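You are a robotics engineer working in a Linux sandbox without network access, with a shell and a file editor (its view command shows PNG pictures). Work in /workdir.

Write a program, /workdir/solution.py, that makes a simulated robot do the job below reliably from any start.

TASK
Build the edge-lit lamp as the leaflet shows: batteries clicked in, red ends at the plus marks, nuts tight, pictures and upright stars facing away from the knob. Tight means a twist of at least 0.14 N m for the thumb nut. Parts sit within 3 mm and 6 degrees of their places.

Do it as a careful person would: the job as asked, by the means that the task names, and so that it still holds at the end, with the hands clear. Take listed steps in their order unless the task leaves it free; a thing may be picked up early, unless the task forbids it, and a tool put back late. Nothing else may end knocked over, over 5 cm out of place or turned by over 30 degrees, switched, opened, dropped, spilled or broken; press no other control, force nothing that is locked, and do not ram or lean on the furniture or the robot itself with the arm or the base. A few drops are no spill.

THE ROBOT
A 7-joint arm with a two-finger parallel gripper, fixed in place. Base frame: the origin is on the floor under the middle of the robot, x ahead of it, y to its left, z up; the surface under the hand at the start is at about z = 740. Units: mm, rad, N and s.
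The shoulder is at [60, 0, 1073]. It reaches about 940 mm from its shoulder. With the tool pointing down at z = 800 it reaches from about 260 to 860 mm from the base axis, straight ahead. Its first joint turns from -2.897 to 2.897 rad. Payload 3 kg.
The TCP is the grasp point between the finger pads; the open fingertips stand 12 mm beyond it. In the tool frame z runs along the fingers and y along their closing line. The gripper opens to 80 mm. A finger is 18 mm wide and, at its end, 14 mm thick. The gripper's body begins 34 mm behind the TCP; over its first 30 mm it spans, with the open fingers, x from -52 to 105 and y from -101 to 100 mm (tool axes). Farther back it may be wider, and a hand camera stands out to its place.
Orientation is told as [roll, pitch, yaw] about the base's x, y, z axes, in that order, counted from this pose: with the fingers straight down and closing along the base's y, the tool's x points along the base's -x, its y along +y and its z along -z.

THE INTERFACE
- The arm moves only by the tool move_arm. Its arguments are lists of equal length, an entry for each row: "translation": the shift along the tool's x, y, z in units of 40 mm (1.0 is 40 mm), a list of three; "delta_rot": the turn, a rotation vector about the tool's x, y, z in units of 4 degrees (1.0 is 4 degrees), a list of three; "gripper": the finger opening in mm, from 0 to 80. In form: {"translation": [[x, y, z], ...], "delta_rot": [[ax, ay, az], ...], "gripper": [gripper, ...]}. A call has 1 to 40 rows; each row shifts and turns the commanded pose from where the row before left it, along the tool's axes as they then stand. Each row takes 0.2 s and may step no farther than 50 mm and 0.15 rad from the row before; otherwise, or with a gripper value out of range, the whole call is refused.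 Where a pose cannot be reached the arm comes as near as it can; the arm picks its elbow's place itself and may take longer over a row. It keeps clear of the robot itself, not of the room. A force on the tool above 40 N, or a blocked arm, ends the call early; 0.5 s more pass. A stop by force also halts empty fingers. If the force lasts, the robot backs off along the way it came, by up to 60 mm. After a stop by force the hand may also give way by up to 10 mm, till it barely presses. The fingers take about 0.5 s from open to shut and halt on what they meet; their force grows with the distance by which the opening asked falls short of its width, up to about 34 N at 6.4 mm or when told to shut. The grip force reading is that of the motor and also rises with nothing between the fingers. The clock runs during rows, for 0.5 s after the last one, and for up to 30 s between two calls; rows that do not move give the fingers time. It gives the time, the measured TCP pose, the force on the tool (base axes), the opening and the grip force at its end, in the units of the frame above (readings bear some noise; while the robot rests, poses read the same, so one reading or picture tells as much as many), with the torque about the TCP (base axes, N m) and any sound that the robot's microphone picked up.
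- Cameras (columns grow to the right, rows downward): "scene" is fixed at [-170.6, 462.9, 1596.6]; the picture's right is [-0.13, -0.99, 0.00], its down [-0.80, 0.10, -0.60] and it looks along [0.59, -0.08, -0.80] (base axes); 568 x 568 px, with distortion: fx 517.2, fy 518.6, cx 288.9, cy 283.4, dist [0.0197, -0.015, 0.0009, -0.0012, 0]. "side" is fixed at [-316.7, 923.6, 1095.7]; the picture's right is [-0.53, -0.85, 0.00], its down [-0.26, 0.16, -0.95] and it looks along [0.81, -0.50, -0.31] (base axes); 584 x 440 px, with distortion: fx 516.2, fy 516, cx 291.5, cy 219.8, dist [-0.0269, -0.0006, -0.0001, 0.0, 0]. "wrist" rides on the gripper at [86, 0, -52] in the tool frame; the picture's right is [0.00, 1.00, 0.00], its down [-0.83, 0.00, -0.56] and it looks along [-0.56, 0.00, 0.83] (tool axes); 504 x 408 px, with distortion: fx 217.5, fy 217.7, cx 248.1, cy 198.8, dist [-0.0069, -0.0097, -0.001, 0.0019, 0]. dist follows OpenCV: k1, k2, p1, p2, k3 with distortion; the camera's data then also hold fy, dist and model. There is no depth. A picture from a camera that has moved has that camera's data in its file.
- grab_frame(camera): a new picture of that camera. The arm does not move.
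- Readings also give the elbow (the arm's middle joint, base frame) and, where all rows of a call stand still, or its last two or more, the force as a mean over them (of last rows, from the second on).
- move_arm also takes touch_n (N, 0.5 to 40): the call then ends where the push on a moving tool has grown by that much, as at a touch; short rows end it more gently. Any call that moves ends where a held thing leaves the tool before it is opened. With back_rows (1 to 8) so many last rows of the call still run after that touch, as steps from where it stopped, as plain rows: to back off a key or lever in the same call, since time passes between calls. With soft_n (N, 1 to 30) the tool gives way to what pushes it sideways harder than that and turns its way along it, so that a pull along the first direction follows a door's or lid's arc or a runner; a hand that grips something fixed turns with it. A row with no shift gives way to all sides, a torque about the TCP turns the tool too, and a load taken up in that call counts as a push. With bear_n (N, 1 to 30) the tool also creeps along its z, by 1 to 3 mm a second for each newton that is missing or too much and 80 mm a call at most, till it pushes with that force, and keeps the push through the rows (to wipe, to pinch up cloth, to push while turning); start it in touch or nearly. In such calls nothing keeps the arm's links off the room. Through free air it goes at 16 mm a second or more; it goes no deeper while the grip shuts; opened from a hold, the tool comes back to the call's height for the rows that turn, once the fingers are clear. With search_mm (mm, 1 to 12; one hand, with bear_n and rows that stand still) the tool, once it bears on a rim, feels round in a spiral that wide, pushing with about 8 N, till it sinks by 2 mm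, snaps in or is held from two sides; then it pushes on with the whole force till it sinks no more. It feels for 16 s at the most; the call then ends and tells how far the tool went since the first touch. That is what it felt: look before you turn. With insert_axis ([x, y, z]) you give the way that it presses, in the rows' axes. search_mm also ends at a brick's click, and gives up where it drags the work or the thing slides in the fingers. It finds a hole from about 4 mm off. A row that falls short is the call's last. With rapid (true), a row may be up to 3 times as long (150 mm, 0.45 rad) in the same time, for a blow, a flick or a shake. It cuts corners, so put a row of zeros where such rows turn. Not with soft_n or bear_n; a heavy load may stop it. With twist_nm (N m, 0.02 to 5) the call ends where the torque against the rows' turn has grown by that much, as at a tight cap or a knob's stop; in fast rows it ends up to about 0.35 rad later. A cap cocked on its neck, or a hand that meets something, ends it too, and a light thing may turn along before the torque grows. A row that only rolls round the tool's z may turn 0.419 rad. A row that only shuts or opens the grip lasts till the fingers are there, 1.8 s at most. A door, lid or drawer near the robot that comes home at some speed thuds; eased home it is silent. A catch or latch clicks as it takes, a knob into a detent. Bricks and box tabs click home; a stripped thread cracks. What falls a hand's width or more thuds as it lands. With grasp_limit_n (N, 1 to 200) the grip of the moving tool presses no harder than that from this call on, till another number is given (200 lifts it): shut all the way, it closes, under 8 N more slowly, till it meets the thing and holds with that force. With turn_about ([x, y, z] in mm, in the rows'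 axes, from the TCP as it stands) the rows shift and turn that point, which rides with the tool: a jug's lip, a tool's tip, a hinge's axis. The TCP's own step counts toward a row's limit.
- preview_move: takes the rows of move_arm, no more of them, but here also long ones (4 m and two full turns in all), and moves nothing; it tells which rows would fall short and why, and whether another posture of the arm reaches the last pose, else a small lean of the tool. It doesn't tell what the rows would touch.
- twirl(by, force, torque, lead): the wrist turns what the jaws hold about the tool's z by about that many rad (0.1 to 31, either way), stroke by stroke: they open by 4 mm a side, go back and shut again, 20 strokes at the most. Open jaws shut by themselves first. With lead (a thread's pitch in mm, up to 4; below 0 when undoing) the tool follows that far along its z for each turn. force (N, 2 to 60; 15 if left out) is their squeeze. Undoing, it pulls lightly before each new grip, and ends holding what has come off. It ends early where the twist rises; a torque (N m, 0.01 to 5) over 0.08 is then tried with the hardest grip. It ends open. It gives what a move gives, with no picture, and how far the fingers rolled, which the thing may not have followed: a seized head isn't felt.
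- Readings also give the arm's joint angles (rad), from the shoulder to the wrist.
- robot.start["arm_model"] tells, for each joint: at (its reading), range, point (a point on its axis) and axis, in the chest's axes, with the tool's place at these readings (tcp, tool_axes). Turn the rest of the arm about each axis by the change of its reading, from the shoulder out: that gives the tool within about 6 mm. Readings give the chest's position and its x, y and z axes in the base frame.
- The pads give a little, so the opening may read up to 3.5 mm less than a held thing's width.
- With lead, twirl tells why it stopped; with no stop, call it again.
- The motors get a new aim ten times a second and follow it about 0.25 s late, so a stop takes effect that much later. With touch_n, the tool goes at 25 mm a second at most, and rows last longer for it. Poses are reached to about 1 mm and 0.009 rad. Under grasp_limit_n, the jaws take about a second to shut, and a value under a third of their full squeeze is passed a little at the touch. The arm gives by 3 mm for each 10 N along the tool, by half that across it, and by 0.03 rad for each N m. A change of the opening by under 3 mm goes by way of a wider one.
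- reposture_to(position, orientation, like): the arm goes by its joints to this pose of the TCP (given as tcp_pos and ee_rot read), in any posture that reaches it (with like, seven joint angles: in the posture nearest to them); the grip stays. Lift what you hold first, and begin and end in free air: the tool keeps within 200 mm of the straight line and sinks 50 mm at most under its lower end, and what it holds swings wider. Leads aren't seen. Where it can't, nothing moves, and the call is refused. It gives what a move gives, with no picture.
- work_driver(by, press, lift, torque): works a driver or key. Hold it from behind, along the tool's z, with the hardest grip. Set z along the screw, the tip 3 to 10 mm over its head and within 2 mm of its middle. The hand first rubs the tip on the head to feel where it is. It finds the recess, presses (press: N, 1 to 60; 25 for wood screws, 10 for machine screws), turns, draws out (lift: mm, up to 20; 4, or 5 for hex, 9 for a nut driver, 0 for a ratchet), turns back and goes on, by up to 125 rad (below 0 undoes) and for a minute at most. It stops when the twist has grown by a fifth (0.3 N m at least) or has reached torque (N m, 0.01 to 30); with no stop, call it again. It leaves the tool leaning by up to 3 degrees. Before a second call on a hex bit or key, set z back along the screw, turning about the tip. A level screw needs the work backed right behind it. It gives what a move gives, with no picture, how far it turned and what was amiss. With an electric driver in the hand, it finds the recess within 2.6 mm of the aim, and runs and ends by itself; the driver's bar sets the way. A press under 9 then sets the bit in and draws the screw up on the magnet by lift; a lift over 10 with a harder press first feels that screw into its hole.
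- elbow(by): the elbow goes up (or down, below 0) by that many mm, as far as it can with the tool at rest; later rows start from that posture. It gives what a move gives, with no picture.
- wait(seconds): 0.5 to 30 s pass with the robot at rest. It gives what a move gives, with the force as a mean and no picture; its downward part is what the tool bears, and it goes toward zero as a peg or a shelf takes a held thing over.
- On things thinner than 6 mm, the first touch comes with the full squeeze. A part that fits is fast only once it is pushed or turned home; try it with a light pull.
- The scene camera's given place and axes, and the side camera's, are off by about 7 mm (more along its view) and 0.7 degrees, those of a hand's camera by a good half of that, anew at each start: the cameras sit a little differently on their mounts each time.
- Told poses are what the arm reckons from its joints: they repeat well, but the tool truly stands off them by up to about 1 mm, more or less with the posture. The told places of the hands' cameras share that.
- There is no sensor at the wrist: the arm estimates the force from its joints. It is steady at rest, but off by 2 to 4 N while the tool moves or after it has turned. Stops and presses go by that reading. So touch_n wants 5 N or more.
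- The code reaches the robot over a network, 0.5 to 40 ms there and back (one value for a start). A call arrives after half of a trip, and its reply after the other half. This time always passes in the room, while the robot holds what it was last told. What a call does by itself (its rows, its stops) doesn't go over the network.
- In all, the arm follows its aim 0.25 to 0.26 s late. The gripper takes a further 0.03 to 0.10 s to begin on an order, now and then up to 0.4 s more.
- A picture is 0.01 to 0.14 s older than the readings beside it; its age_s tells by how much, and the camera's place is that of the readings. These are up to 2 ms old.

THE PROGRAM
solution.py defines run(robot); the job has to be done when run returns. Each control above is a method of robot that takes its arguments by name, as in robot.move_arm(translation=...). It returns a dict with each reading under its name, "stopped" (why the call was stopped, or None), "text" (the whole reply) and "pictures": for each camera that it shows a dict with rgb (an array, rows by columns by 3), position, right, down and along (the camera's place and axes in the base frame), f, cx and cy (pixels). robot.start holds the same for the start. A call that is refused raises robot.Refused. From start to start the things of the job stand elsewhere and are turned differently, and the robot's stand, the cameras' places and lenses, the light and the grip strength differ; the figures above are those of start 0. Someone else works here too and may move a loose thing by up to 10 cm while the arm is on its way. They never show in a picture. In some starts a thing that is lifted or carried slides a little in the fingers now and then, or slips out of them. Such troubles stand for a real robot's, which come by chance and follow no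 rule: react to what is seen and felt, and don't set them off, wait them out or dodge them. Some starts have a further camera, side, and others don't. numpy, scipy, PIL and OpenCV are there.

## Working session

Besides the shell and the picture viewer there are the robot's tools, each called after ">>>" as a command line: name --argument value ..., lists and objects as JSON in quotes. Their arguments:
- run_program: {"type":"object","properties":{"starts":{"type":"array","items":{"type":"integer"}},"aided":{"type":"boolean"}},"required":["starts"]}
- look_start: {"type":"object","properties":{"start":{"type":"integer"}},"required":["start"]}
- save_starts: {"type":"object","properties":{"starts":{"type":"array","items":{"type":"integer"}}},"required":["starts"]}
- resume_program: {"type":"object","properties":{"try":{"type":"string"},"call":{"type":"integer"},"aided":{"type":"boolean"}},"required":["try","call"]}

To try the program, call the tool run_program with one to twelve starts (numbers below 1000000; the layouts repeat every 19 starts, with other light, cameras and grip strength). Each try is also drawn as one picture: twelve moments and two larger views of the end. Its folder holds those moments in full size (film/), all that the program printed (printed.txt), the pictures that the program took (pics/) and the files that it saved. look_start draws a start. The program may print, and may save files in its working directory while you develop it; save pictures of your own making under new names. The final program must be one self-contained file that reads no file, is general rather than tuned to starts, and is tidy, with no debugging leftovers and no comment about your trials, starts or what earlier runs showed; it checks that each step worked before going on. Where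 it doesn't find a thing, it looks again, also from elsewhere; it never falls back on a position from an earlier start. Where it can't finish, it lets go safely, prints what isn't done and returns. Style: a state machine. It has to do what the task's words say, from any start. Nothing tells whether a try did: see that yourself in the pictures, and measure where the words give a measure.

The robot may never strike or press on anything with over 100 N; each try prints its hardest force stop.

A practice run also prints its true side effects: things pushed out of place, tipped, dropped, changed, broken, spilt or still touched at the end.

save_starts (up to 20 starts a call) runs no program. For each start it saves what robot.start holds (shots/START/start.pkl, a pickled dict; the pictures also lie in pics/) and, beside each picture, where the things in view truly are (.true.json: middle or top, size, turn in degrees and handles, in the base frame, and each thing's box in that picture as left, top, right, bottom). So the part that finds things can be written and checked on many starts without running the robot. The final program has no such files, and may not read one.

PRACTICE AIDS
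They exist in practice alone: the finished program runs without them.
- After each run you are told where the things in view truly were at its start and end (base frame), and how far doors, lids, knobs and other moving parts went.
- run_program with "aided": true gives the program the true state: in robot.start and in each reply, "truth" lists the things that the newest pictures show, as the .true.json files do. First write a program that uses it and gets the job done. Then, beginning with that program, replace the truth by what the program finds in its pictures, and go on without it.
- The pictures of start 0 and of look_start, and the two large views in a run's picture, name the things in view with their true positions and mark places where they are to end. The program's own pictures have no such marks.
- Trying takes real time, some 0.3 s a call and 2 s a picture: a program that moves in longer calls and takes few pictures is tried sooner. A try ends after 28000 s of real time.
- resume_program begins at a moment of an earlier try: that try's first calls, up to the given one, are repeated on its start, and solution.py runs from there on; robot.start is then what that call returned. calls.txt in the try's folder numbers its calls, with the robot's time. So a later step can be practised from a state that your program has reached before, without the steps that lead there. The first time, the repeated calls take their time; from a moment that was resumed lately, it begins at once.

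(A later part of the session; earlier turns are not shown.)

```bash
cd /workdir; cat src/d_view.py src/e_arm.py
```

```text
# ---------------------------------------------------------------------------- pictures

# The wrist camera's nominal pose on the tool: columns are the picture's right, down and along.
MOUNT = shift(86.3, 0.0, -52.0) @ turn(y=-0.5972) @ turn(z=math.pi / 2)
CONTRAST = 1.3 * np.eye(3) - 1.0 / 3.0
# Middle hue and half its range in degrees, range of saturation, range of value.
SHADES = {
    "green": (140, 26, (0.18, 2), (0.2, 9)), "pink": (333, 19, (0.17, 2), (0.3, 9)),
    "blue": (218, 19, (0.25, 2), (0.35, 9)), "red": (0, 14, (0.38, 2), (0.42, 9)),
    "green dot": (146, 35, (0.11, 2), (0.4, 9)), "pink dot": (333, 25, (0.14, 2), (0.45, 9)),
    "blue dot": (218, 25, (0.16, 2), (0.5, 9)), "navy": (226, 35, (0.12, 0.62), (-1, 0.66)),
    "brass": (44, 13, (0.45, 2), (0.4, 9)), "wood": (22, 12, (0.3, 0.72), (0.33, 0.95)),
    "print": (22, 22, (0.2, 2), (-1, 0.85)), "black": (0, 360, (-1, 2), (-1, 0.42)),
    "grey": (0, 360, (-1, 0.27), (0.17, 0.62)), "pale": (0, 360, (-1, 0.17), (0.48, 9)),
    "table": (0, 360, (-1, 0.13), (0.64, 9)),
}


class View:
    """One picture with its camera, white-balanced on the table."""

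    def __init__(self, picture, tool=None, gap=80.0, mount=MOUNT):
        self.focal = np.array([picture["f"], picture["fy"]], float)
        self.centre = np.array([picture["cx"], picture["cy"]], float)
        self.dist = np.array(picture["dist"], float)
        self.pose = np.eye(4)
        self.pose[:3] = np.array([picture[key] for key in ("right", "down", "along", "position")], float).T
        left, _, right = np.linalg.svd(self.pose[:3, :3])
        self.pose[:3, :3] = left @ right
        self.tool = None
        rgb = np.asarray(picture["rgb"], np.float32)
        self.clear = np.zeros(rgb.shape[:2], bool)
        self.clear[2:-2, 2:-2] = True
        if tool is not None:
            self.tool = self.pose @ inv(MOUNT)
            self.tool[:3, 3] = tool
            self.pose = self.tool @ mount
            self.clear &= ~self._hand_mask(gap)
        self.rgb = rgb / self._white(rgb[self.clear][::15])
        self._likeness = {}

    def _hand_mask(self, gap):
        mask = np.zeros(self.clear.shape, np.uint8)
        palm = self.project(apply(self.tool, [(29, -15, -33), (29, 15, -33)]))
        mask[int(palm[:, 1].min()):] = 1
        for solid in fingers(round(gap)).solids:
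            outline = np.rint(self.project(apply(self.tool, solid.corners))).astype(np.int32)
            cv2.fillConvexPoly(mask, cv2.convexHull(outline), 1)
        return cv2.dilate(mask, np.ones((9, 9), np.uint8)) > 0

    @staticmethod
    def _white(pixels):
        pixels = pixels[np.ptp(pixels, axis=1) < 0.3 * pixels.max(1)]
        level = pixels.sum(1)
        low, high = np.percentile(level, [60, 90])
        return np.median(pixels[(level >= low) & (level <= high)], axis=0).astype(np.float32)

    def pixels(self, local):
        """Where points given in the camera's axes show."""
        x, y = np.moveaxis(np.clip(local[..., :2] / np.maximum(local[..., 2:], 1e-3), -1.8, 1.8), -1, 0)
        k1, k2, p1, p2, k3 = self.dist
        r = x * x + y * y
        gain = 1 + r * (k1 + r * (k2 + r * k3))
        bent = np.stack([x * gain + 2 * p1 * x * y + p2 * (r + 2 * x * x),
                         y * gain + 2 * p2 * x * y + p1 * (r + 2 * y * y)], -1)
        return bent * self.focal + self.centre

    def project(self, points):
        return self.pixels(apply(inv(self.pose), points))

    def rays(self, pixels):
        ideal = (pixels - self.centre) / self.focal
        for _ in range(3):
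            ideal = ideal + (pixels - self.pixels(np.c_[ideal, np.ones(len(ideal))])) / self.focal
        return unit(np.c_[ideal, np.ones(len(ideal))]) @ self.pose[:3, :3].T

    def ground(self, pixels, height):
        """Where the pixels' rays meet a level plane."""
        rays = self.rays(np.asarray(pixels, float).reshape(-1, 2))
        return self.pose[:3, 3] + rays * ((height - self.pose[2, 3]) / np.minimum(rays[:, 2:], -1e-3))

    def _read(self, picture, pixels):
        columns, rows = np.moveaxis(np.rint(np.clip(pixels, 0, np.array(picture.shape[::-1]) - 1)).astype(int), -1, 0)
        return picture[rows, columns]

    def shows(self, pixels):
        return self._read(self.clear, pixels)

    def colours(self, pixels):
        grid = pixels.reshape(len(pixels), -1, 2).astype(np.float32)
        taken = cv2.remap(self.rgb, grid, None, cv2.INTER_CUBIC, borderMode=cv2.BORDER_REPLICATE)
        return taken.reshape(*pixels.shape[:-1], 3)

    def likeness(self, shade):
        """How much each pixel looks like a shade, from 0 to 1."""
        if shade not in self._likeness:
            hue, saturation, value = cv2.split(cv2.cvtColor(cv2.GaussianBlur(self.rgb, (0, 0), 0.6), cv2.COLOR_RGB2HSV))
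            middle, half, saturations, values = SHADES[shade]
            inside = [(half - np.abs((hue - middle + 180) % 360 - 180)) / 8,
                      (saturation - saturations[0]) / 0.1, (saturations[1] - saturation) / 0.1,
                      (value - values[0]) / 0.1, (values[1] - value) / 0.1]
            self._likeness[shade] = np.clip(np.min(inside, axis=0) + 0.5, 0, 1)
        return self._likeness[shade]

    def probe(self, shade, points, unseen=0.5):
        """The likeness at points of the room; a shade may begin with "not "."""
        pixels = self.project(points)
        found = self._read(self.likeness(shade.removeprefix("not ")), pixels)
        return np.where(self.shows(pixels), 1 - found if shade.startswith("not ") else found, unseen)

    def tones(self, pixels, bodies):
        """The colour that the models predict at each pixel, and the solid that gives it."""
        rays = self.rays(pixels)
        nearest = np.full(len(pixels), np.inf)
        tones = np.ones((len(pixels), 3))
        owners = np.zeros(len(pixels), np.int64)
        for body in bodies:
            to_camera = inv(self.pose) @ body.pose
            eye, local = inv(to_camera)[:3, 3], rays @ body.pose[:3, :3]
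            for solid in body.solids:
                corners = apply(to_camera, solid.corners)
                if corners[:, 2].min() > 5:
                    outline = self.pixels(corners)
                    near = np.flatnonzero(((pixels > outline.min(0) - 3) & (pixels < outline.max(0) + 3)).all(1))
                else:
                    near = np.arange(len(pixels) if corners[:, 2].max() > 0 else 0)
                if len(near):
                    depth = solid.depths(eye, local[near])
                    first = depth < nearest[near]
                    hit = near[first]
                    nearest[hit], tones[hit], owners[hit] = depth[first], solid.tone, id(solid)
        return tones, owners


class Edges:
    """The outline of a body as one view should show it, matched with the edges that it does show."""

    def __init__(self, view, body, others, reach, most=900):
        self.view = view
        self.points, self.normals, self.found = np.zeros((0, 3)), np.zeros((0, 2)), np.zeros((0, 2))
        self.expected = 0
        points, tangents, outward, owners = self._outline(view, body)
        where = view.project(apply(body.pose, points))
        along = view.project(apply(body.pose, points + 0.2 * tangents)) - where
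        normals = unit(along) @ [[0, 1.0], [-1.0, 0]]
        normals *= np.sign(((view.project(apply(body.pose, points + 0.2 * outward)) - where) * normals).sum(1))[:, None]
        keep = np.flatnonzero(view.shows(where) & (norm(along, axis=1) > 0.02))
        keep = keep[::len(keep) // (3 * most) + 1]
        if not len(keep):
            return
        points, where, normals, owners = points[keep], where[keep], normals[keep], owners[keep]
        probes = where + np.array([-0.1, -1.5, 0.3, 2.5])[:, None, None] * normals
        tones, met = view.tones(probes.reshape(-1, 2), [body, *others])
        tones = tones.reshape(4, -1, 3)
        contrast = (tones[0] - tones[2]) @ CONTRAST
        keep = ((met[:len(points)] == owners) & (norm(contrast, axis=1) > 0.1)
                & (norm(tones[1] - tones[0], axis=1) < 0.1) & (norm(tones[3] - tones[2], axis=1) < 0.3))
        self.expected = int(keep.sum())
        if self.expected:
            self._search(points[keep], where[keep], normals[keep], contrast[keep], reach)

    @staticmethod
    def _outline(view, body):
        eye = apply(inv(body.pose), view.pose[:3, 3])
        parts = []
        for solid in body.solids:
            facing = np.einsum("nkj,nj->nk", solid.faces, eye - solid.points) > 0
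            rim = (facing[:, 0] != facing[:, 1]) & np.isfinite(solid.tone[0])
            parts.append((solid.points[rim], solid.tangents[rim], solid.faces[rim].sum(1),
                          np.full(rim.sum(), id(solid))))
        return [np.concatenate(column) for column in zip(*parts)]

    def _search(self, points, where, normals, contrast, reach):
        steps = np.arange(-reach - 2, reach + 2.1, 0.5)
        across = normals @ [[0, 1.0], [-1.0, 0]]
        line = where[:, None] + steps[:, None] * normals[:, None]
        colours = sum(self.view.colours(line + side * across[:, None]) for side in (-0.8, 0.0, 0.8)) / 3
        weights = contrast @ CONTRAST / (contrast ** 2).sum(1)[:, None]
        fall, light_fall = (self._fall(np.einsum("nsc,nc->ns", values, weights))
                            for values in (colours, np.maximum(colours, 0) ** 2.2))
        steps = steps[2:-2]
        inner = fall[:, 2:-2]
        peak = (inner >= fall[:, 1:-3]) & (inner > fall[:, 3:-1]) & (inner > 0.2)
        score = peak * np.minimum(inner, 0.9) * (1 - 0.45 * (steps[2:-2] / reach) ** 2)
        best, rows = score.argmax(1) + 2, np.arange(len(points))
        # Lenses blur the light itself, so the edge is placed on linear values.
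        best += np.argmax([light_fall[rows, best + k] for k in (-1, 0, 1)], 0) - 1
        before, top, after = (light_fall[rows, best + k] for k in (-1, 0, 1))
        slide = steps[best] + np.clip(0.25 * (after - before) / np.maximum(2 * top - before - after, 1e-6), -0.4, 0.4)
        good = score.max(1) > 0
        self.points, self.normals = points[good], normals[good]
        self.found = (where + slide[:, None] * normals)[good]

    @staticmethod
    def _fall(profile):
        return profile[:, :-4] + profile[:, 1:-3] - profile[:, 3:-1] - profile[:, 4:]

    def misfit(self, to_camera):
        """Signed pixel distances of the model's edge points from the edges found."""
        return ((self.view.pixels(apply(to_camera, self.points)) - self.found) * self.normals).sum(1)


# ---------------------------------------------------------------------------- the arm

ROW_TIME = 0.2
FULL_STRETCH = 713.0


class Setback(Exception):
    """A step did not work and has to be tried anew."""


class Chain:
    """The arm's seven joints."""

    def __init__(self, start):
        model, chest = start["arm_model"], np.array(start["chest position"])
        self.rest, self.limits = np.array(model["at"]), np.array(model["range"])
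        self.points, self.axes = np.array(model["point"]) + chest, unit(np.array(model["axis"]))
        self.tool = shift(*(model["tcp"] + chest))
        self.tool[:3, :3] = np.array(model["tool_axes"]).T
        self.shoulder = self.points[1]
        wrist = apply(inv(self.tool), self.points[5])
        self.wrist_back, self.wrist_aside = -wrist[2], norm(wrist[:2])

    def forward(self, joints):
        """The tool's pose, and a point on each joint's axis with that axis."""
        pose, points, axes = np.eye(4), [], []
        for point, axis, angle in zip(self.points, self.axes, joints - self.rest):
            points.append(apply(pose, point))
            axes.append(pose[:3, :3] @ axis)
            step = turn(*axis * angle)
            step[:3, 3] = point - step[:3, :3] @ point
            pose = pose @ step
        return pose @ self.tool, np.array(points), np.array(axes)

    def stretch(self, pose):
        """The least distance of the wrist from the shoulder with the tool at this pose."""
        shoulder = apply(inv(pose), self.shoulder)
        return math.hypot(shoulder[2] + self.wrist_back, norm(shoulder[:2]) - self.wrist_aside)

    def bearing(self, point):
        return math.atan2(point[1] - self.shoulder[1], point[0] - self.shoulder[0])

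    def distance(self, points):
        return norm(np.asarray(points)[..., :2] - self.shoulder[:2], axis=-1)

    def around(self, bearing, distance, height):
        return np.array([*(self.shoulder[:2] + distance * np.array([math.cos(bearing), math.sin(bearing)])), height])

    def solve(self, pose, margin=0.04):
        """Joint angles for a pose with the elbow up and a margin to their limits, or None."""
        bearing, (low, high) = self.bearing(pose[:3, 3]), self.limits.T
        middle = (low[6] + high[6]) / 2
        joints = np.array([bearing, 0.6, 0, 1.6, 0, 0.9, middle + wrap(bearing - yaw_of(pose) - middle)])
        for count in range(60):
            now, points, axes = self.forward(joints)
            error = np.r_[(pose - now)[:3, 3] / 300, cv2.Rodrigues(pose[:3, :3] @ now[:3, :3].T)[0].ravel()]
            if count > 12 and norm(error) < 1e-3:
                return joints if (joints > low + margin).all() and (joints < high - margin).all() else None
            slope = np.vstack([np.cross(axes, now[:3, 3] - points).T / 300, axes.T])
            inverse = slope.T @ inv(slope @ slope.T + 1e-4 * np.eye(6))
            upright = -0.4 * joints * (np.arange(7) == 2) * (count < 12)
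            step = inverse @ (error - slope @ upright) + upright
            joints = joints + step * min(1.0, 0.4 / max(np.abs(step).max(), 1e-9))
        return None


class Arm:
    """Moves in terms of poses. The aim is the pose last asked for, the pose is the one measured."""

    def __init__(self, robot):
        self.robot, self.chain = robot, Chain(robot.start)
        self.opening = robot.start["finger_gap"]
        self._read(robot.start)

    def _read(self, reply, aim=None):
        roll, pitch, yaw = reply["ee_rot"]
        self.pose = shift(*reply["tcp_pos"]) @ turn(z=yaw) @ turn(y=pitch) @ turn(x=roll) @ FINGERS_DOWN
        self.gap, self.joints = reply["finger_gap"], np.array(reply["joint angles"])
        self.stopped, self.heard = reply["stopped"], str(reply.get("heard"))
        self.aim = self.pose if aim is None or self.stopped else aim
        return not self.stopped

    def _rows(self, poses, **options):
        for first in range(0, len(poses), 40):
            batch = poses[first:first + 40]
            rows = np.array([offset(a, b) for a, b in zip([self.aim, *batch], batch)])
            reply = self.robot.move_arm(translation=(rows[:, :3] / 40).tolist(),
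                                        delta_rot=(np.degrees(rows[:, 3:]) / 4).tolist(),
                                        gripper=[float(np.clip(self.opening, 0, 80))] * len(rows), **options)
            if not self._read(reply, batch[-1]):
                return False
        return True

    def move(self, *goals, speed=150.0, rest=0, **options):
        """Goes through the poses in straight lines; false if the move was stopped."""
        poses = []
        for start, goal in zip([self.aim, *goals], goals):
            way = offset(start, goal)
            count = max(1, math.ceil(norm(way[:3]) / (speed * ROW_TIME)), math.ceil(norm(way[3:]) / 0.12))
            poses += [start @ nudge(way * (i + 1) / count) for i in range(count)]
        return self._rows(poses + poses[-1:] * rest, **options)

    def feel(self, step, speed=9.0, touch_n=8.0):
        """Shifts the tool until it touches something; true if it went all the way."""
        start, way = self.aim, unit(step)
        if self.move(shift(*step) @ start, speed=speed, touch_n=touch_n):
            return True
        if norm(offset(start, self.pose)[3:]) < 0.02:
            self.aim = shift(*way * ((self.pose - start)[:3, 3] @ way)) @ start
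        return False

    def swing(self, goal, joints, splits=3):
        """Goes to a pose by the joints, in halves where the whole way is refused."""
        upright = goal @ FINGERS_DOWN
        angles = [math.atan2(upright[2, 1], upright[2, 2]), -math.asin(upright[2, 0]),
                  math.atan2(upright[1, 0], upright[0, 0])]
        try:
            reply = self.robot.reposture_to(position=goal[:3, 3].tolist(), orientation=angles, like=joints.tolist())
        except self.robot.Refused:
            if not splits:
                raise
            half = (self.joints + joints) / 2
            return self.swing(self.chain.forward(half)[0], half, splits - 1) and self.swing(goal, joints, splits - 1)
        return self._read(reply, goal)

    def grip(self, opening, force=200.0):
        self.opening = opening
        self._rows([self.aim] * 2, grasp_limit_n=force)

    def twirl(self, **options):
        """Turns what is between the jaws; gives how far the fingers rolled."""
        reply = self.robot.twirl(**options)
        self._read(reply)
        self.opening = self.gap
        return reply["fingers rolled"]

    def picture(self, camera):
        return self.robot.grab_frame(camera=camera)["pictures"][camera]
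```

```bash
cd /workdir; cat src/f_finder.py src/g_kinds.py
```

```text
# ---------------------------------------------------------------------------- finding and measuring

RESTING = np.array([10, 10, 0.7, 0.004, 0.004, 0.15])


def ring(x, y, z, radius, count=8):
    angles = np.arange(count) * 2 * math.pi / count
    return np.c_[x + radius * np.cos(angles), y + radius * np.sin(angles), np.full(count, z)]


def frame(x, y, z):
    """Points along the four sides of a rectangle."""
    steps = np.array([-0.7, 0, 0.7])
    return np.vstack([lattice((-x, x), steps * y, z), lattice(steps * x, (-y, y), z)])


class Look:
    """How a thing looks from afar: groups of points with the shade that each group should show."""

    def __init__(self, marks, yaws, step=3.0):
        self.marks, self.yaws, self.step = marks, np.asarray(yaws, float), step

    def matches(self, view, height, within, most):
        """The best few level poses at a height, each with a score up to 1."""
        shade, (anchor, *_) = self.marks[0]
        rows, columns = np.nonzero((view.likeness(shade) > 0.5) & view.clear)
        seeds = view.ground(np.c_[columns, rows], height + anchor[2])
        seeds = np.unique(np.round(seeds[within(seeds), :2] / self.step), axis=0) * self.step
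        seeds = seeds[::len(seeds) // 4000 + 1]
        yaws = np.tile(self.yaws, len(seeds))
        spots = np.repeat(in_plan(seeds), len(self.yaws)) - np.exp(1j * yaws) * complex(*anchor[:2])
        scores = np.ones(len(spots))
        for shade, points in self.marks:
            plan = spots[:, None] + np.exp(1j * yaws)[:, None] * in_plan(points)
            heights = np.broadcast_to(height + points[:, 2], plan.shape)
            share = view.probe(shade, np.stack([plan.real, plan.imag, heights], -1)).mean(1)
            keep = share > 0.45
            spots, yaws, scores = spots[keep], yaws[keep], (scores * share ** (1 / len(self.marks)))[keep]
        found = []
        while len(spots) and len(found) < most:
            best = scores.argmax()
            near = np.abs(spots - spots[best]) < 16
            alike = near & (scores > scores[best] - 0.02) & (np.abs(wrap(yaws - yaws[best])) < 0.6)
            spot, yaw = spots[alike].mean(), yaws[best] + wrap(yaws[alike] - yaws[best]).mean()
            found.append((scores[best], flat(spot.real, spot.imag, height, yaw)))
            spots, yaws, scores = spots[~near], yaws[~near], scores[~near]
        return found


def turns(count, whole=2 * math.pi):
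    return np.arange(count) * whole / count


def bar_look(tone):
    return Look([(tone, lattice((-55, 55), (-5, 5), 16)), (tone, lattice(np.arange(-44, 45, 11), (-5, 5), 16)),
                 ("not " + tone, lattice((-69, 69), 0, 12)), ("not " + tone, lattice((-40, 0, 40), (-20, 20), 8)),
                 ("pale", lattice((-70, -35, 0, 35, 70), (-28, 28), 0))],
                turns(48, math.pi))


def rack_look(with_panels):
    def slot(name, xs, zs):
        return lattice(xs, RACK_SLOTS[name], zs)

    return Look([
        ("pink", slot("pink pane", (24, 0, 45), (88, 78))), ("green", slot("green pane", range(-50, 51, 20), (40, 50))),
        ("blue", slot("blue pane", range(-45, 31, 15), (118, 136))),
        ("not green", slot("green pane", (-66, 66), (40, 52))), ("not blue", slot("blue pane", (-66, 66), (105, 115))),
        ("not blue", slot("blue pane", (-30, 0), 162)),
    ] + [("print", np.vstack([slot("left panel", (-62, 0, 62), 26), slot("right panel", (-62, 0, 62), 26),
                              slot("long panel", (-88, 0, 88), 26)]))] * with_panels, turns(90), 4.0)


BASE_LOOK = Look([(tone + " dot", lattice((-74, 74), ROWS[tone], 0)) for tone in ("pink", "green", "blue")]
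                 + [("black", lattice((-96, 96), (-74, 74), (15, 30))),
                    ("pale", np.vstack([lattice((-74, 74), (-26, 2), 0), lattice((-92, 92), (-30, 10), 0)]))], turns(120))
DECK_LOOK = Look([("black", np.vstack([(*KNOB, 26), ring(*KNOB, 26, 9, 3)])), ("wood", lattice((-45, 45), 52, 5)),
                  ("wood", frame(106, 81, 5)), ("not wood", frame(122, 97, 5)),
                  ("black", lattice((-45, 0, 45), list(ROWS.values()), 5))], turns(90))
BATTERY_LOOK = Look([("red", lattice((17, 20), 0, 2)), ("navy", lattice((-20, -12, -4, 5), 0, 2)),
                     ("not navy", np.vstack([lattice((-12, 0), (-14, 14), 0), (-33, 0, 0)])),
                     ("not red", np.vstack([lattice(18, (-14, 14), 0), (32, 0, 0), (0, 0, 2)]))], turns(36), 2.0)
NUT_LOOK = Look([("brass", np.vstack([(0, 0, 12), ring(0, 0, 12, 7)])), ("not brass", ring(0, 0, 9, 19))], [0], 2.0)
MAT_LOOK = Look([("grey", np.vstack([(0, 0, 3), frame(26, 37, 3)])), ("pale", frame(39, 50, 0))], turns(36, math.pi))


def measure(body, views, others, sigma=RESTING, reaches=(6, 3, 2), pivot=None):
    """Fits a body's pose to the edges in the views; sigma holds about the pivot, by default the body's origin.

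    Gives the pose, the share of the outline that was seen where it belongs, and the fit's uncertainty.
    A seventh unknown takes up the blur that makes a whole outline look fatter or thinner.
    """
    pivot = body.pose if pivot is None else pivot
    rest, change = inv(pivot) @ body.pose, np.zeros(7)
    cameras = [inv(view.pose) @ pivot for view in views]
    for reach in reaches:
        edges = [Edges(view, body.at(pivot @ nudge(change[:6]) @ rest), others, reach) for view in views]
        if sum(len(found.points) for found in edges) < 8:
            return body.pose, 0.0, sigma

        def misfit(seven):
            pose = nudge(seven[:6]) @ rest
            return np.concatenate([found.misfit(camera @ pose) for found, camera in zip(edges, cameras)]) + seven[6]

        change, doubt = least_squares(misfit, np.r_[sigma, 0.15], change)
    share = (np.abs(misfit(change)) < 0.8).sum() / sum(found.expected for found in edges)
    return pivot @ nudge(change[:6]) @ rest, share, doubt[:6]


def track(body, view, others, sigma=RESTING):
    """Measures a body that may have shifted by some mm since it was last seen; gives its pose and share."""
    best = measure(body, [view], others, sigma)
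    for x, y, yaw in ((0, 0, 0), (0, 4, 0), (0, -4, 0), (4, 0, 0), (-4, 0, 0), (0, 0, 0.04), (0, 0, -0.04)):
        if best[1] > 0.8:
            break
        again = measure(body.at(body.pose @ flat(x, y, 0, yaw)), [view], others, sigma, (12, 6, 3, 2))
        best = again if again[1] > best[1] + 0.05 else best
    return best[:2]


def extent(body, view, others):
    """How many points of a body's outline a view should show."""
    return Edges(view, body, others, 2).expected


def exposure(body, view, others):
    """The part of a body that lies open in a view, from 0 to 1."""
    points = 0.9 * body.points[::len(body.points) // 200 + 1] + 0.1 * body.points.mean(0)
    pixels = view.project(apply(body.pose, points))
    _, owners = view.tones(pixels, [body, *others])
    return (view.shows(pixels) & np.isin(owners, [id(solid) for solid in body.solids])).mean()


def recognise(body, view, others, upset):
    """Measures a body, which if upset may lie in any posture; gives it as it lies, its share and the uncertainty."""
    def fit(twin, spin):
        pose, share, doubt = measure(twin.at(body.pose @ turn(z=spin)), [view], others)
        twin = twin.at(flat(*pose[:3, 3], yaw_of(pose)))
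        return twin, share, doubt

    def evidence(found):
        twin, share, _ = found
        return (share - 0.5) * extent(twin, view, others) * (1.0 if twin.lies_like(body) else 0.85)

    fits = [fit(twin, spin) for twin in body.postures if upset for spin in twin.spins]
    return max(fits, key=evidence) if fits else fit(body, 0.0)


def slide_of_sheet(view, sheet, margin):
    """The pose of a plain sheet, seen edge-on, that has slid between the fingers; None if it sits as before.

    The sheet's rim shows as a narrow ridge, with a step in colour at each of its corners.
    """
    pads = view.tool @ shift(z=4)
    corners = apply(inv(pads) @ sheet.pose, np.unique(sheet.corners * [1, 0, 1], axis=0))
    corners = corners[np.argsort(np.angle((corners - corners.mean(0)) @ [1, 0, 1j]))]
    eye = apply(inv(pads), view.pose[:3, 3])
    sides = [(a, b) for a, b in zip(corners, np.roll(corners, -1, 0)) if np.cross(b - a, eye - a)[1] > 0]
    ends = np.unique(np.vstack(sides), axis=0)
    points = np.vstack([ends] + [a + (b - a) * np.linspace(0, 1, 25)[1:-1, None] for a, b in sides])
    slides = lattice(np.arange(-8, 8.1), np.arange(-1.5, 7, 1.5), np.arange(-0.4, 0.401, 0.01))
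    moved = (points @ [1, 0, 1j]) * np.exp(-1j * slides[:, 2:]) + in_plan(slides)[:, None]
    moved = np.stack([moved.real, np.broadcast_to(points[:, 1], moved.shape), moved.imag], -1)
    local = apply(inv(view.pose) @ pads, moved)
    where, aside = view.pixels(local), (2 * view.focal[0] / local[..., 2:] + 2) * [1, 0]
    middle, left, right, above, below = (view.colours(where + step) for step in (0, -aside, aside, (0, -1.5), (0, 1.5)))
    seen = (where[..., 1] > 3) & (where[..., 1] < view.project(apply(view.tool, (29, 0, -33)))[1] - 4)
    ridge = np.minimum(np.minimum(norm(middle - left, axis=-1), norm(middle - right, axis=-1)) / 0.12, 1)
    step = np.minimum(norm(above - below, axis=-1) / 0.15, 1)
    rim = (seen * (ridge - 0.3 - step))[:, len(ends):].reshape(len(slides), len(sides), -1)
    lengths = np.abs(np.gradient(where[:, len(ends):, 1].reshape(rim.shape), axis=2))
    scores = ((rim * lengths).sum((1, 2)) + 20 * (seen * (step - 0.5))[:, :len(ends)].sum(1)
              - np.abs(slides) @ [1.5, 2, 60])
    x, z, pitch = slides[scores.argmax()]
    note(' sheet', x, z, round(pitch, 2), round(scores.max() - scores[(np.abs(slides) < (2.5, 2.5, 0.035)).all(1)].max()))
    if scores.max() < scores[(np.abs(slides) < (2.5, 2.5, 0.035)).all(1)].max() + margin:
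        return None
    return pads @ shift(x, 0, z) @ turn(y=pitch) @ inv(pads) @ sheet.pose


# ---------------------------------------------------------------------------- grips and steps

HALF_TURN = turn(z=math.pi)
SIDES = (0.0, math.pi)
SKEWS = (0.0, 0.3, -0.3, 0.6, -0.6)
PRESS_HOVER = 4.0


class Grip:
    """The tool's pose on a part as it holds, and as it picks; only a direct grip can fit the part."""

    def __init__(self, cost, width, hold, skew=0.0, direct=True, roll=0.0):
        self.cost, self.width, self.hold, self.direct = cost, width, hold, direct
        self.span = width / math.cos(skew) + 19 * abs(math.tan(skew)) + 12 * abs(roll)
        tips = apply(hold, (0, 0, FINGERTIP))
        self.pick = shift(*tips + 12 * abs(roll) * UP) @ turn(z=skew) @ turn(x=roll) @ shift(*-tips) @ hold

    def higher(self, height):
        twin = copy.copy(self)
        twin.pick = raised(self.pick, height)
        return twin


def reaching_down(x, y, tips, yaw, lean):
    """A tool pose whose lowest fingertip corner is at a height."""
    return hand_at((x, y, tips + FINGERTIP * math.cos(lean) + 9.5 * abs(math.sin(lean))), yaw, lean)


def bar_grips():
    """A bar is held by its upper half, so that the fingers pass its neighbours. Gripped askew, it turns into line."""
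    grips = [Grip(abs(x) / 60 + 2 * abs(lean) + 8 * abs(skew), 14, reaching_down(x, 0, 8, yaw, lean), skew, not skew)
             for x, yaw, lean, skew in product((0, -14, 14, -28, 28, -48, 48), SIDES, (0, 0.2, -0.2, -0.4, -0.62), SKEWS)]
    return grips + [Grip(2 + abs(x) / 60 + 2 * abs(lean) + 5 * abs(roll), 14, reaching_down(x, 0, 6, yaw, lean), 0, False, roll)
                    for x, yaw, lean, roll in product((0, -45, 45), SIDES, (0, -0.3, -0.55), (0.2, -0.2, 0.38, -0.38))]


def battery_grips():
    """A battery is held only with the pads well down its sides, or by its ends."""
    grips = []
    for x, yaw, lean, skew in product((0, -6, 6, -16, 16), SIDES, (0, 0.2, -0.2, -0.4, -0.6), SKEWS):
        hold = reaching_down(x, 0, -7.3, yaw, lean)
        grips.append(Grip(abs(x) / 10 + 2 * abs(lean) + 3 * abs(skew), 14, hold, skew, abs(x) < 10 and not skew))
    return grips + [Grip(1 + abs(lean) + 3 * abs(skew), 48, reaching_down(0, 0, -6, yaw + math.pi / 2, lean), skew, False)
                    for yaw, lean, skew in product(SIDES, (0, 0.2, -0.2, -0.3, -0.4, -0.55, -0.68), (0, 0.2, -0.2))]


def panel_grips(length):
    grips = []
    for x, yaw, lean in product(np.linspace(-1, 1, 9) * (length / 2 - 20), SIDES, (0, 0.15, 0.3, 0.45, -0.2, -0.4)):
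        pose = reaching_down(x, 0, 15, yaw, lean)
        end = apply(inv(pose), lattice(math.copysign(length / 2, pose[0, 0]), 0, (0, 33)))
        seen = apply(inv(MOUNT), end)
        hidden = (np.abs(seen[:, 1]) > 0.8 * seen[:, 2]).any()
        grips.append(Grip(abs(x) / 80 + abs(lean) + 2 * hidden, 4, pose))
    return grips


def pane_grips(tone):
    corners = np.array(PANE_TOPS[tone], float)
    spots = np.vstack([corners, (corners[1:] + corners[:-1]) / 2])
    inward = unit((0, corners[:, 1].mean() - 40) - spots)
    leans = (0, 0.3, 0.55, 0.66, 0.75, -0.3, -0.55, -0.66, -0.75, -0.85, -0.95, -1.15)
    return [Grip(abs(x) / 60 + abs(lean) + (10 - depth) / 6, 4, hand_at((x, 0, z), yaw, lean))
            for depth in (10, 4) for (x, z), yaw, lean in product(spots + depth * inward, SIDES, leans)]


def deck_grips():
    return [Grip(2 * abs(lean) + 1 - math.cos(yaw + math.pi / 2), 28, reaching_down(*KNOB, DECK_THICKNESS + 2, yaw, lean))
            for yaw, lean in product(turns(24), (0, -0.2, -0.35, -0.5, -0.65))]


def nut_grips():
    return [Grip(3 * abs(lean), 21, reaching_down(0, 0, 3, yaw, lean), direct=lean == 0)
            for yaw, lean in product(turns(12), (0, -0.25, -0.45, -0.65))]


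def post_grips():
    return [Grip(2 * abs(lean), 20, reaching_down(math.copysign(100, x), math.copysign(75, y), 13, yaw, lean))
            for (x, y), yaw, lean in product(STUDS, turns(4), (0, -0.25))]


def pushes(y, tips, gap, leans):
    """Places for the fingers side by side across a thing's y, leaning along it."""
    return [Grip(abs(lean - leans[0]), gap, reaching_down(0, y, tips, side * math.pi / 2, side * lean))
            for side, lean in product((1, -1), leans)]


def top_of(part):
    """The point nearest to the middle of a part's top."""
    top = part.points[part.points[:, 2] > part.points[:, 2].max() - 0.3]
    return top[norm(top - top.mean(0), axis=1).argmin()]


def presses(x, y, z):
    """Places for the shut fingers just above a point."""
    return [Grip(abs(math.cos(yaw)), 0, reaching_down(x, y, z + PRESS_HOVER, yaw, 0)) for yaw in turns(8)]


BEHIND_GREEN_PANE = [grip for y, tips in product((62, 67), (48, 58)) for grip in pushes(y, tips, 30, (0.2, 0.35, 0.5))]
BEFORE_RACK_STEP = pushes(6, 15, 50, (0.0, 0.15, 0.3))
BEYOND_DECK_SLOT = pushes(ROWS["green"] + 3, DECK_THICKNESS - 3, 0, (0.65,))[1:]


class Kind(Body):
    """A kind of part. It lies with its origin at rest above the table, and goes in by depth, one of its ends first."""

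    def __init__(self, name, solids, grips, depth, flips, ends=(), look=None, rest=0.0, count=1):
        super().__init__(name, solids)
        self.grips, self.flips = sorted(grips, key=lambda grip: grip.cost), flips
        self.ends, self.look, self.rest, self.count = ends, look, rest, count
        self.release = RELEASES.get(name, np.eye(4))
        self.depth = depth - self.release[2, 3]
        self.leans = LEANS.get(name.split()[-1], [np.eye(4)])
        self.place, self.spins, self.slack = np.eye(4), [0.0], 0.0

    def askew(self, lean):
        """Whether a lean in its seat is too much to leave."""
        middle = (0, 0, self.corners[:, 2].max() / 2)
        return len(self.leans) > 1 and (abs(apply(lean, middle)[1]) > 2.0 or abs(offset(np.eye(4), lean)[3]) > 0.1)

    def posture(self, roll, better, turning, spins, slack=0.0):
        """Adds a way of lying. With the turning grips, the part can be set down within a slack of the better one."""
        low, high = apply(roll, self.corners).min(0), apply(roll, self.corners).max(0)
        place, (length, width, height) = shift(*(low + high) / [-2, -2, np.inf] - low * UP) @ roll, high - low
        plain = [Grip(abs(x) / 60 + 2 * abs(lean) + 8 * abs(skew), width,
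                      reaching_down(x, 0, max(2, height - 20), yaw, lean), skew, False)
                 for x, yaw, lean, skew in product({0, *span(0, length // 60 * 14), *span(0, length // 60 * 24)},
                                                   SIDES, (0, 0.2, -0.2, -0.4, -0.62), SKEWS)]
        twin = Kind(self.name, [solid.placed(place) for solid in self.solids], turning(place) + plain, 0,
                    [np.eye(4)] if slack else self.flips, look=self.look)
        twin.place, twin.better, twin.spins, twin.slack = place, better, turns(spins), slack
        self.postures = twin.postures = self.postures or [self]
        self.postures.append(twin)
        return twin

    def lies_like(self, other):
        return self.solids is other.solids and (len(self.spins) == 1 or self.pose[:3, 0] @ other.pose[:3, 0] > 0.9)

    def turned(self, spot):
        """The poses in which to let go of a toppled part, so that it comes to lie in the better posture at a spot."""
        poses = [spot @ turn(x=self.slack) @ self.better.place @ flip @ inv(self.place) for flip in self.flips]
        return [raised(pose, spot[2, 3] - apply(pose, self.corners)[:, 2].min()) for pose in poses]

    def settled(self, pose):
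        """The part as it comes to lie when let go at a pose."""
        if self.better is None or pose[2, 2] > 0.9:
            return self.at(pose)
        level = max((pose @ self.place @ flip @ inv(self.better.place) for flip in self.flips), key=lambda p: p[2, 2])
        return self.better.at(flat(*level[:2, 3], apply(pose, self.corners)[:, 2].min(), yaw_of(level)))


def with_bar_postures(bar):
    """The hand can't roll near the table, so a toppled bar is stood on its end and laid down anew."""
    def at_ends(width, sides, place=np.eye(4)):
        return [Grip(0.75 + lean, width, place @ reaching_down(48 * math.cos(yaw), 0, 2, yaw, lean))
                for yaw, lean in product(sides, (-0.75, -0.62))]

    standing = bar.posture(turn(y=-math.pi / 2), bar, lambda place: at_ends(14, [0.0], place), 2)
    bar.posture(turn(x=math.pi / 2), standing, lambda _: at_ends(18, SIDES), 2)
    bar.posture(turn(x=math.pi), standing, lambda _: at_ends(14, SIDES), 1)
    return bar


def with_nut_postures(nut):
    """A toppled nut is turned about the line of the grip, by most of a quarter turn at a time."""
    def across(height):
        tools = [reaching_down(0, 0, 1.2, side * math.pi / 2, lean) for side, lean in product((1, -1), (-0.78, 0.49))]
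        return [Grip(0, 21, shift(y=tool[1, 2] * (tool[2, 3] - height) / tool[2, 2]) @ tool) for tool in tools]

    on_side = nut.posture(turn(x=math.pi / 2), nut, lambda _: across(10.6), 12, 0.3)
    nut.posture(turn(x=math.pi), on_side, lambda _: across(8.0), 1, 0.3)
    return nut


def make_kinds():
    def ends(length):
        return lattice(span(0, length / 2), 0, 0)

    one_way, either_way = [np.eye(4)], [np.eye(4), HALF_TURN]
    kinds = [
        Kind("battery", battery_solids(), battery_grips(), 8, one_way, (), BATTERY_LOOK, 7.0, len(CLIPS)),
        Kind("deck", deck_solids(), deck_grips(), STUD_TOP - POST_HEIGHT, one_way, np.c_[STUDS, np.zeros(4)],
             DECK_LOOK, BATTEN_HEIGHT),
        with_nut_postures(Kind("nut", nut_solids(), nut_grips(), STUD_TOP - DECK_TOP, [turn(z=a) for a in turns(8)],
                               (), NUT_LOOK, count=len(STUDS))),
    ]
    for tone in ROWS:
        bar = Kind(f"{tone} bar", bar_solids(tone), bar_grips(), 5.8, either_way, ends(120), bar_look(tone))
        kinds.append(with_bar_postures(bar))
        kinds.append(Kind(f"{tone} pane", pane_solids(tone), pane_grips(tone), DECK_TOP - GROOVE_FLOOR, one_way, ends(116)))
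    for name, (length, tone) in PANELS.items():
        kinds.append(Kind(name, panel_solids(length, tone), panel_grips(length), POST_HEIGHT,
                          one_way if name == "star panel" else either_way, ends(length)))
    return {kind.name: kind for kind in kinds}


# The leaflet's steps: a kind of part and its pose in the lamp. The middle bar goes first to leave the fingers room.
STEPS = (
    [(f"{tone} bar", shift(y=ROWS[tone])) for tone in ("pink", "blue", "green")]
    + [("battery", shift(x, CLIP_ROW, CLIP_HEIGHT)) for x in CLIPS]
    + [("long panel", shift(y=77)), ("left panel", flat(-102, 0, 0, math.pi / 2)),
       ("right panel", flat(102, 0, 0, math.pi / 2)), ("star panel", shift(y=-77)), ("deck", shift(z=POST_HEIGHT))]
    + [("nut", shift(x, y, DECK_TOP)) for x, y in STUDS]
    + [(f"{tone} pane", shift(0, ROWS[tone], GROOVE_FLOOR)) for tone in ("blue", "pink", "green")]
)
# Where a close neighbour leaves the fingers no room, a part is let go leaning away from it, and settles by itself.
RELEASES = {"blue bar": shift(0, -0.45, 1.25) @ turn(x=-0.18), "green bar": shift(0, 0.45, 1.25) @ turn(x=0.18),
            "pink pane": shift(0, 0.6, 13) @ turn(x=0.055), "green pane": shift(0, 0.5, 9) @ turn(x=0.04)}
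# How a part may stand in its seat: a bar can wedge between its walls, and a pane leans within the play of its slot.
LEANS = {"bar": [np.eye(4)] + [shift(0, side * 0.84, 2) @ turn(x=side * 0.29) for side in (-1, 1)],
         "pane": [shift(z=10) @ turn(x=roll) @ shift(z=-10) for roll in (0, 0.035, -0.035, 0.07, -0.07, 0.11, -0.11)]}
```

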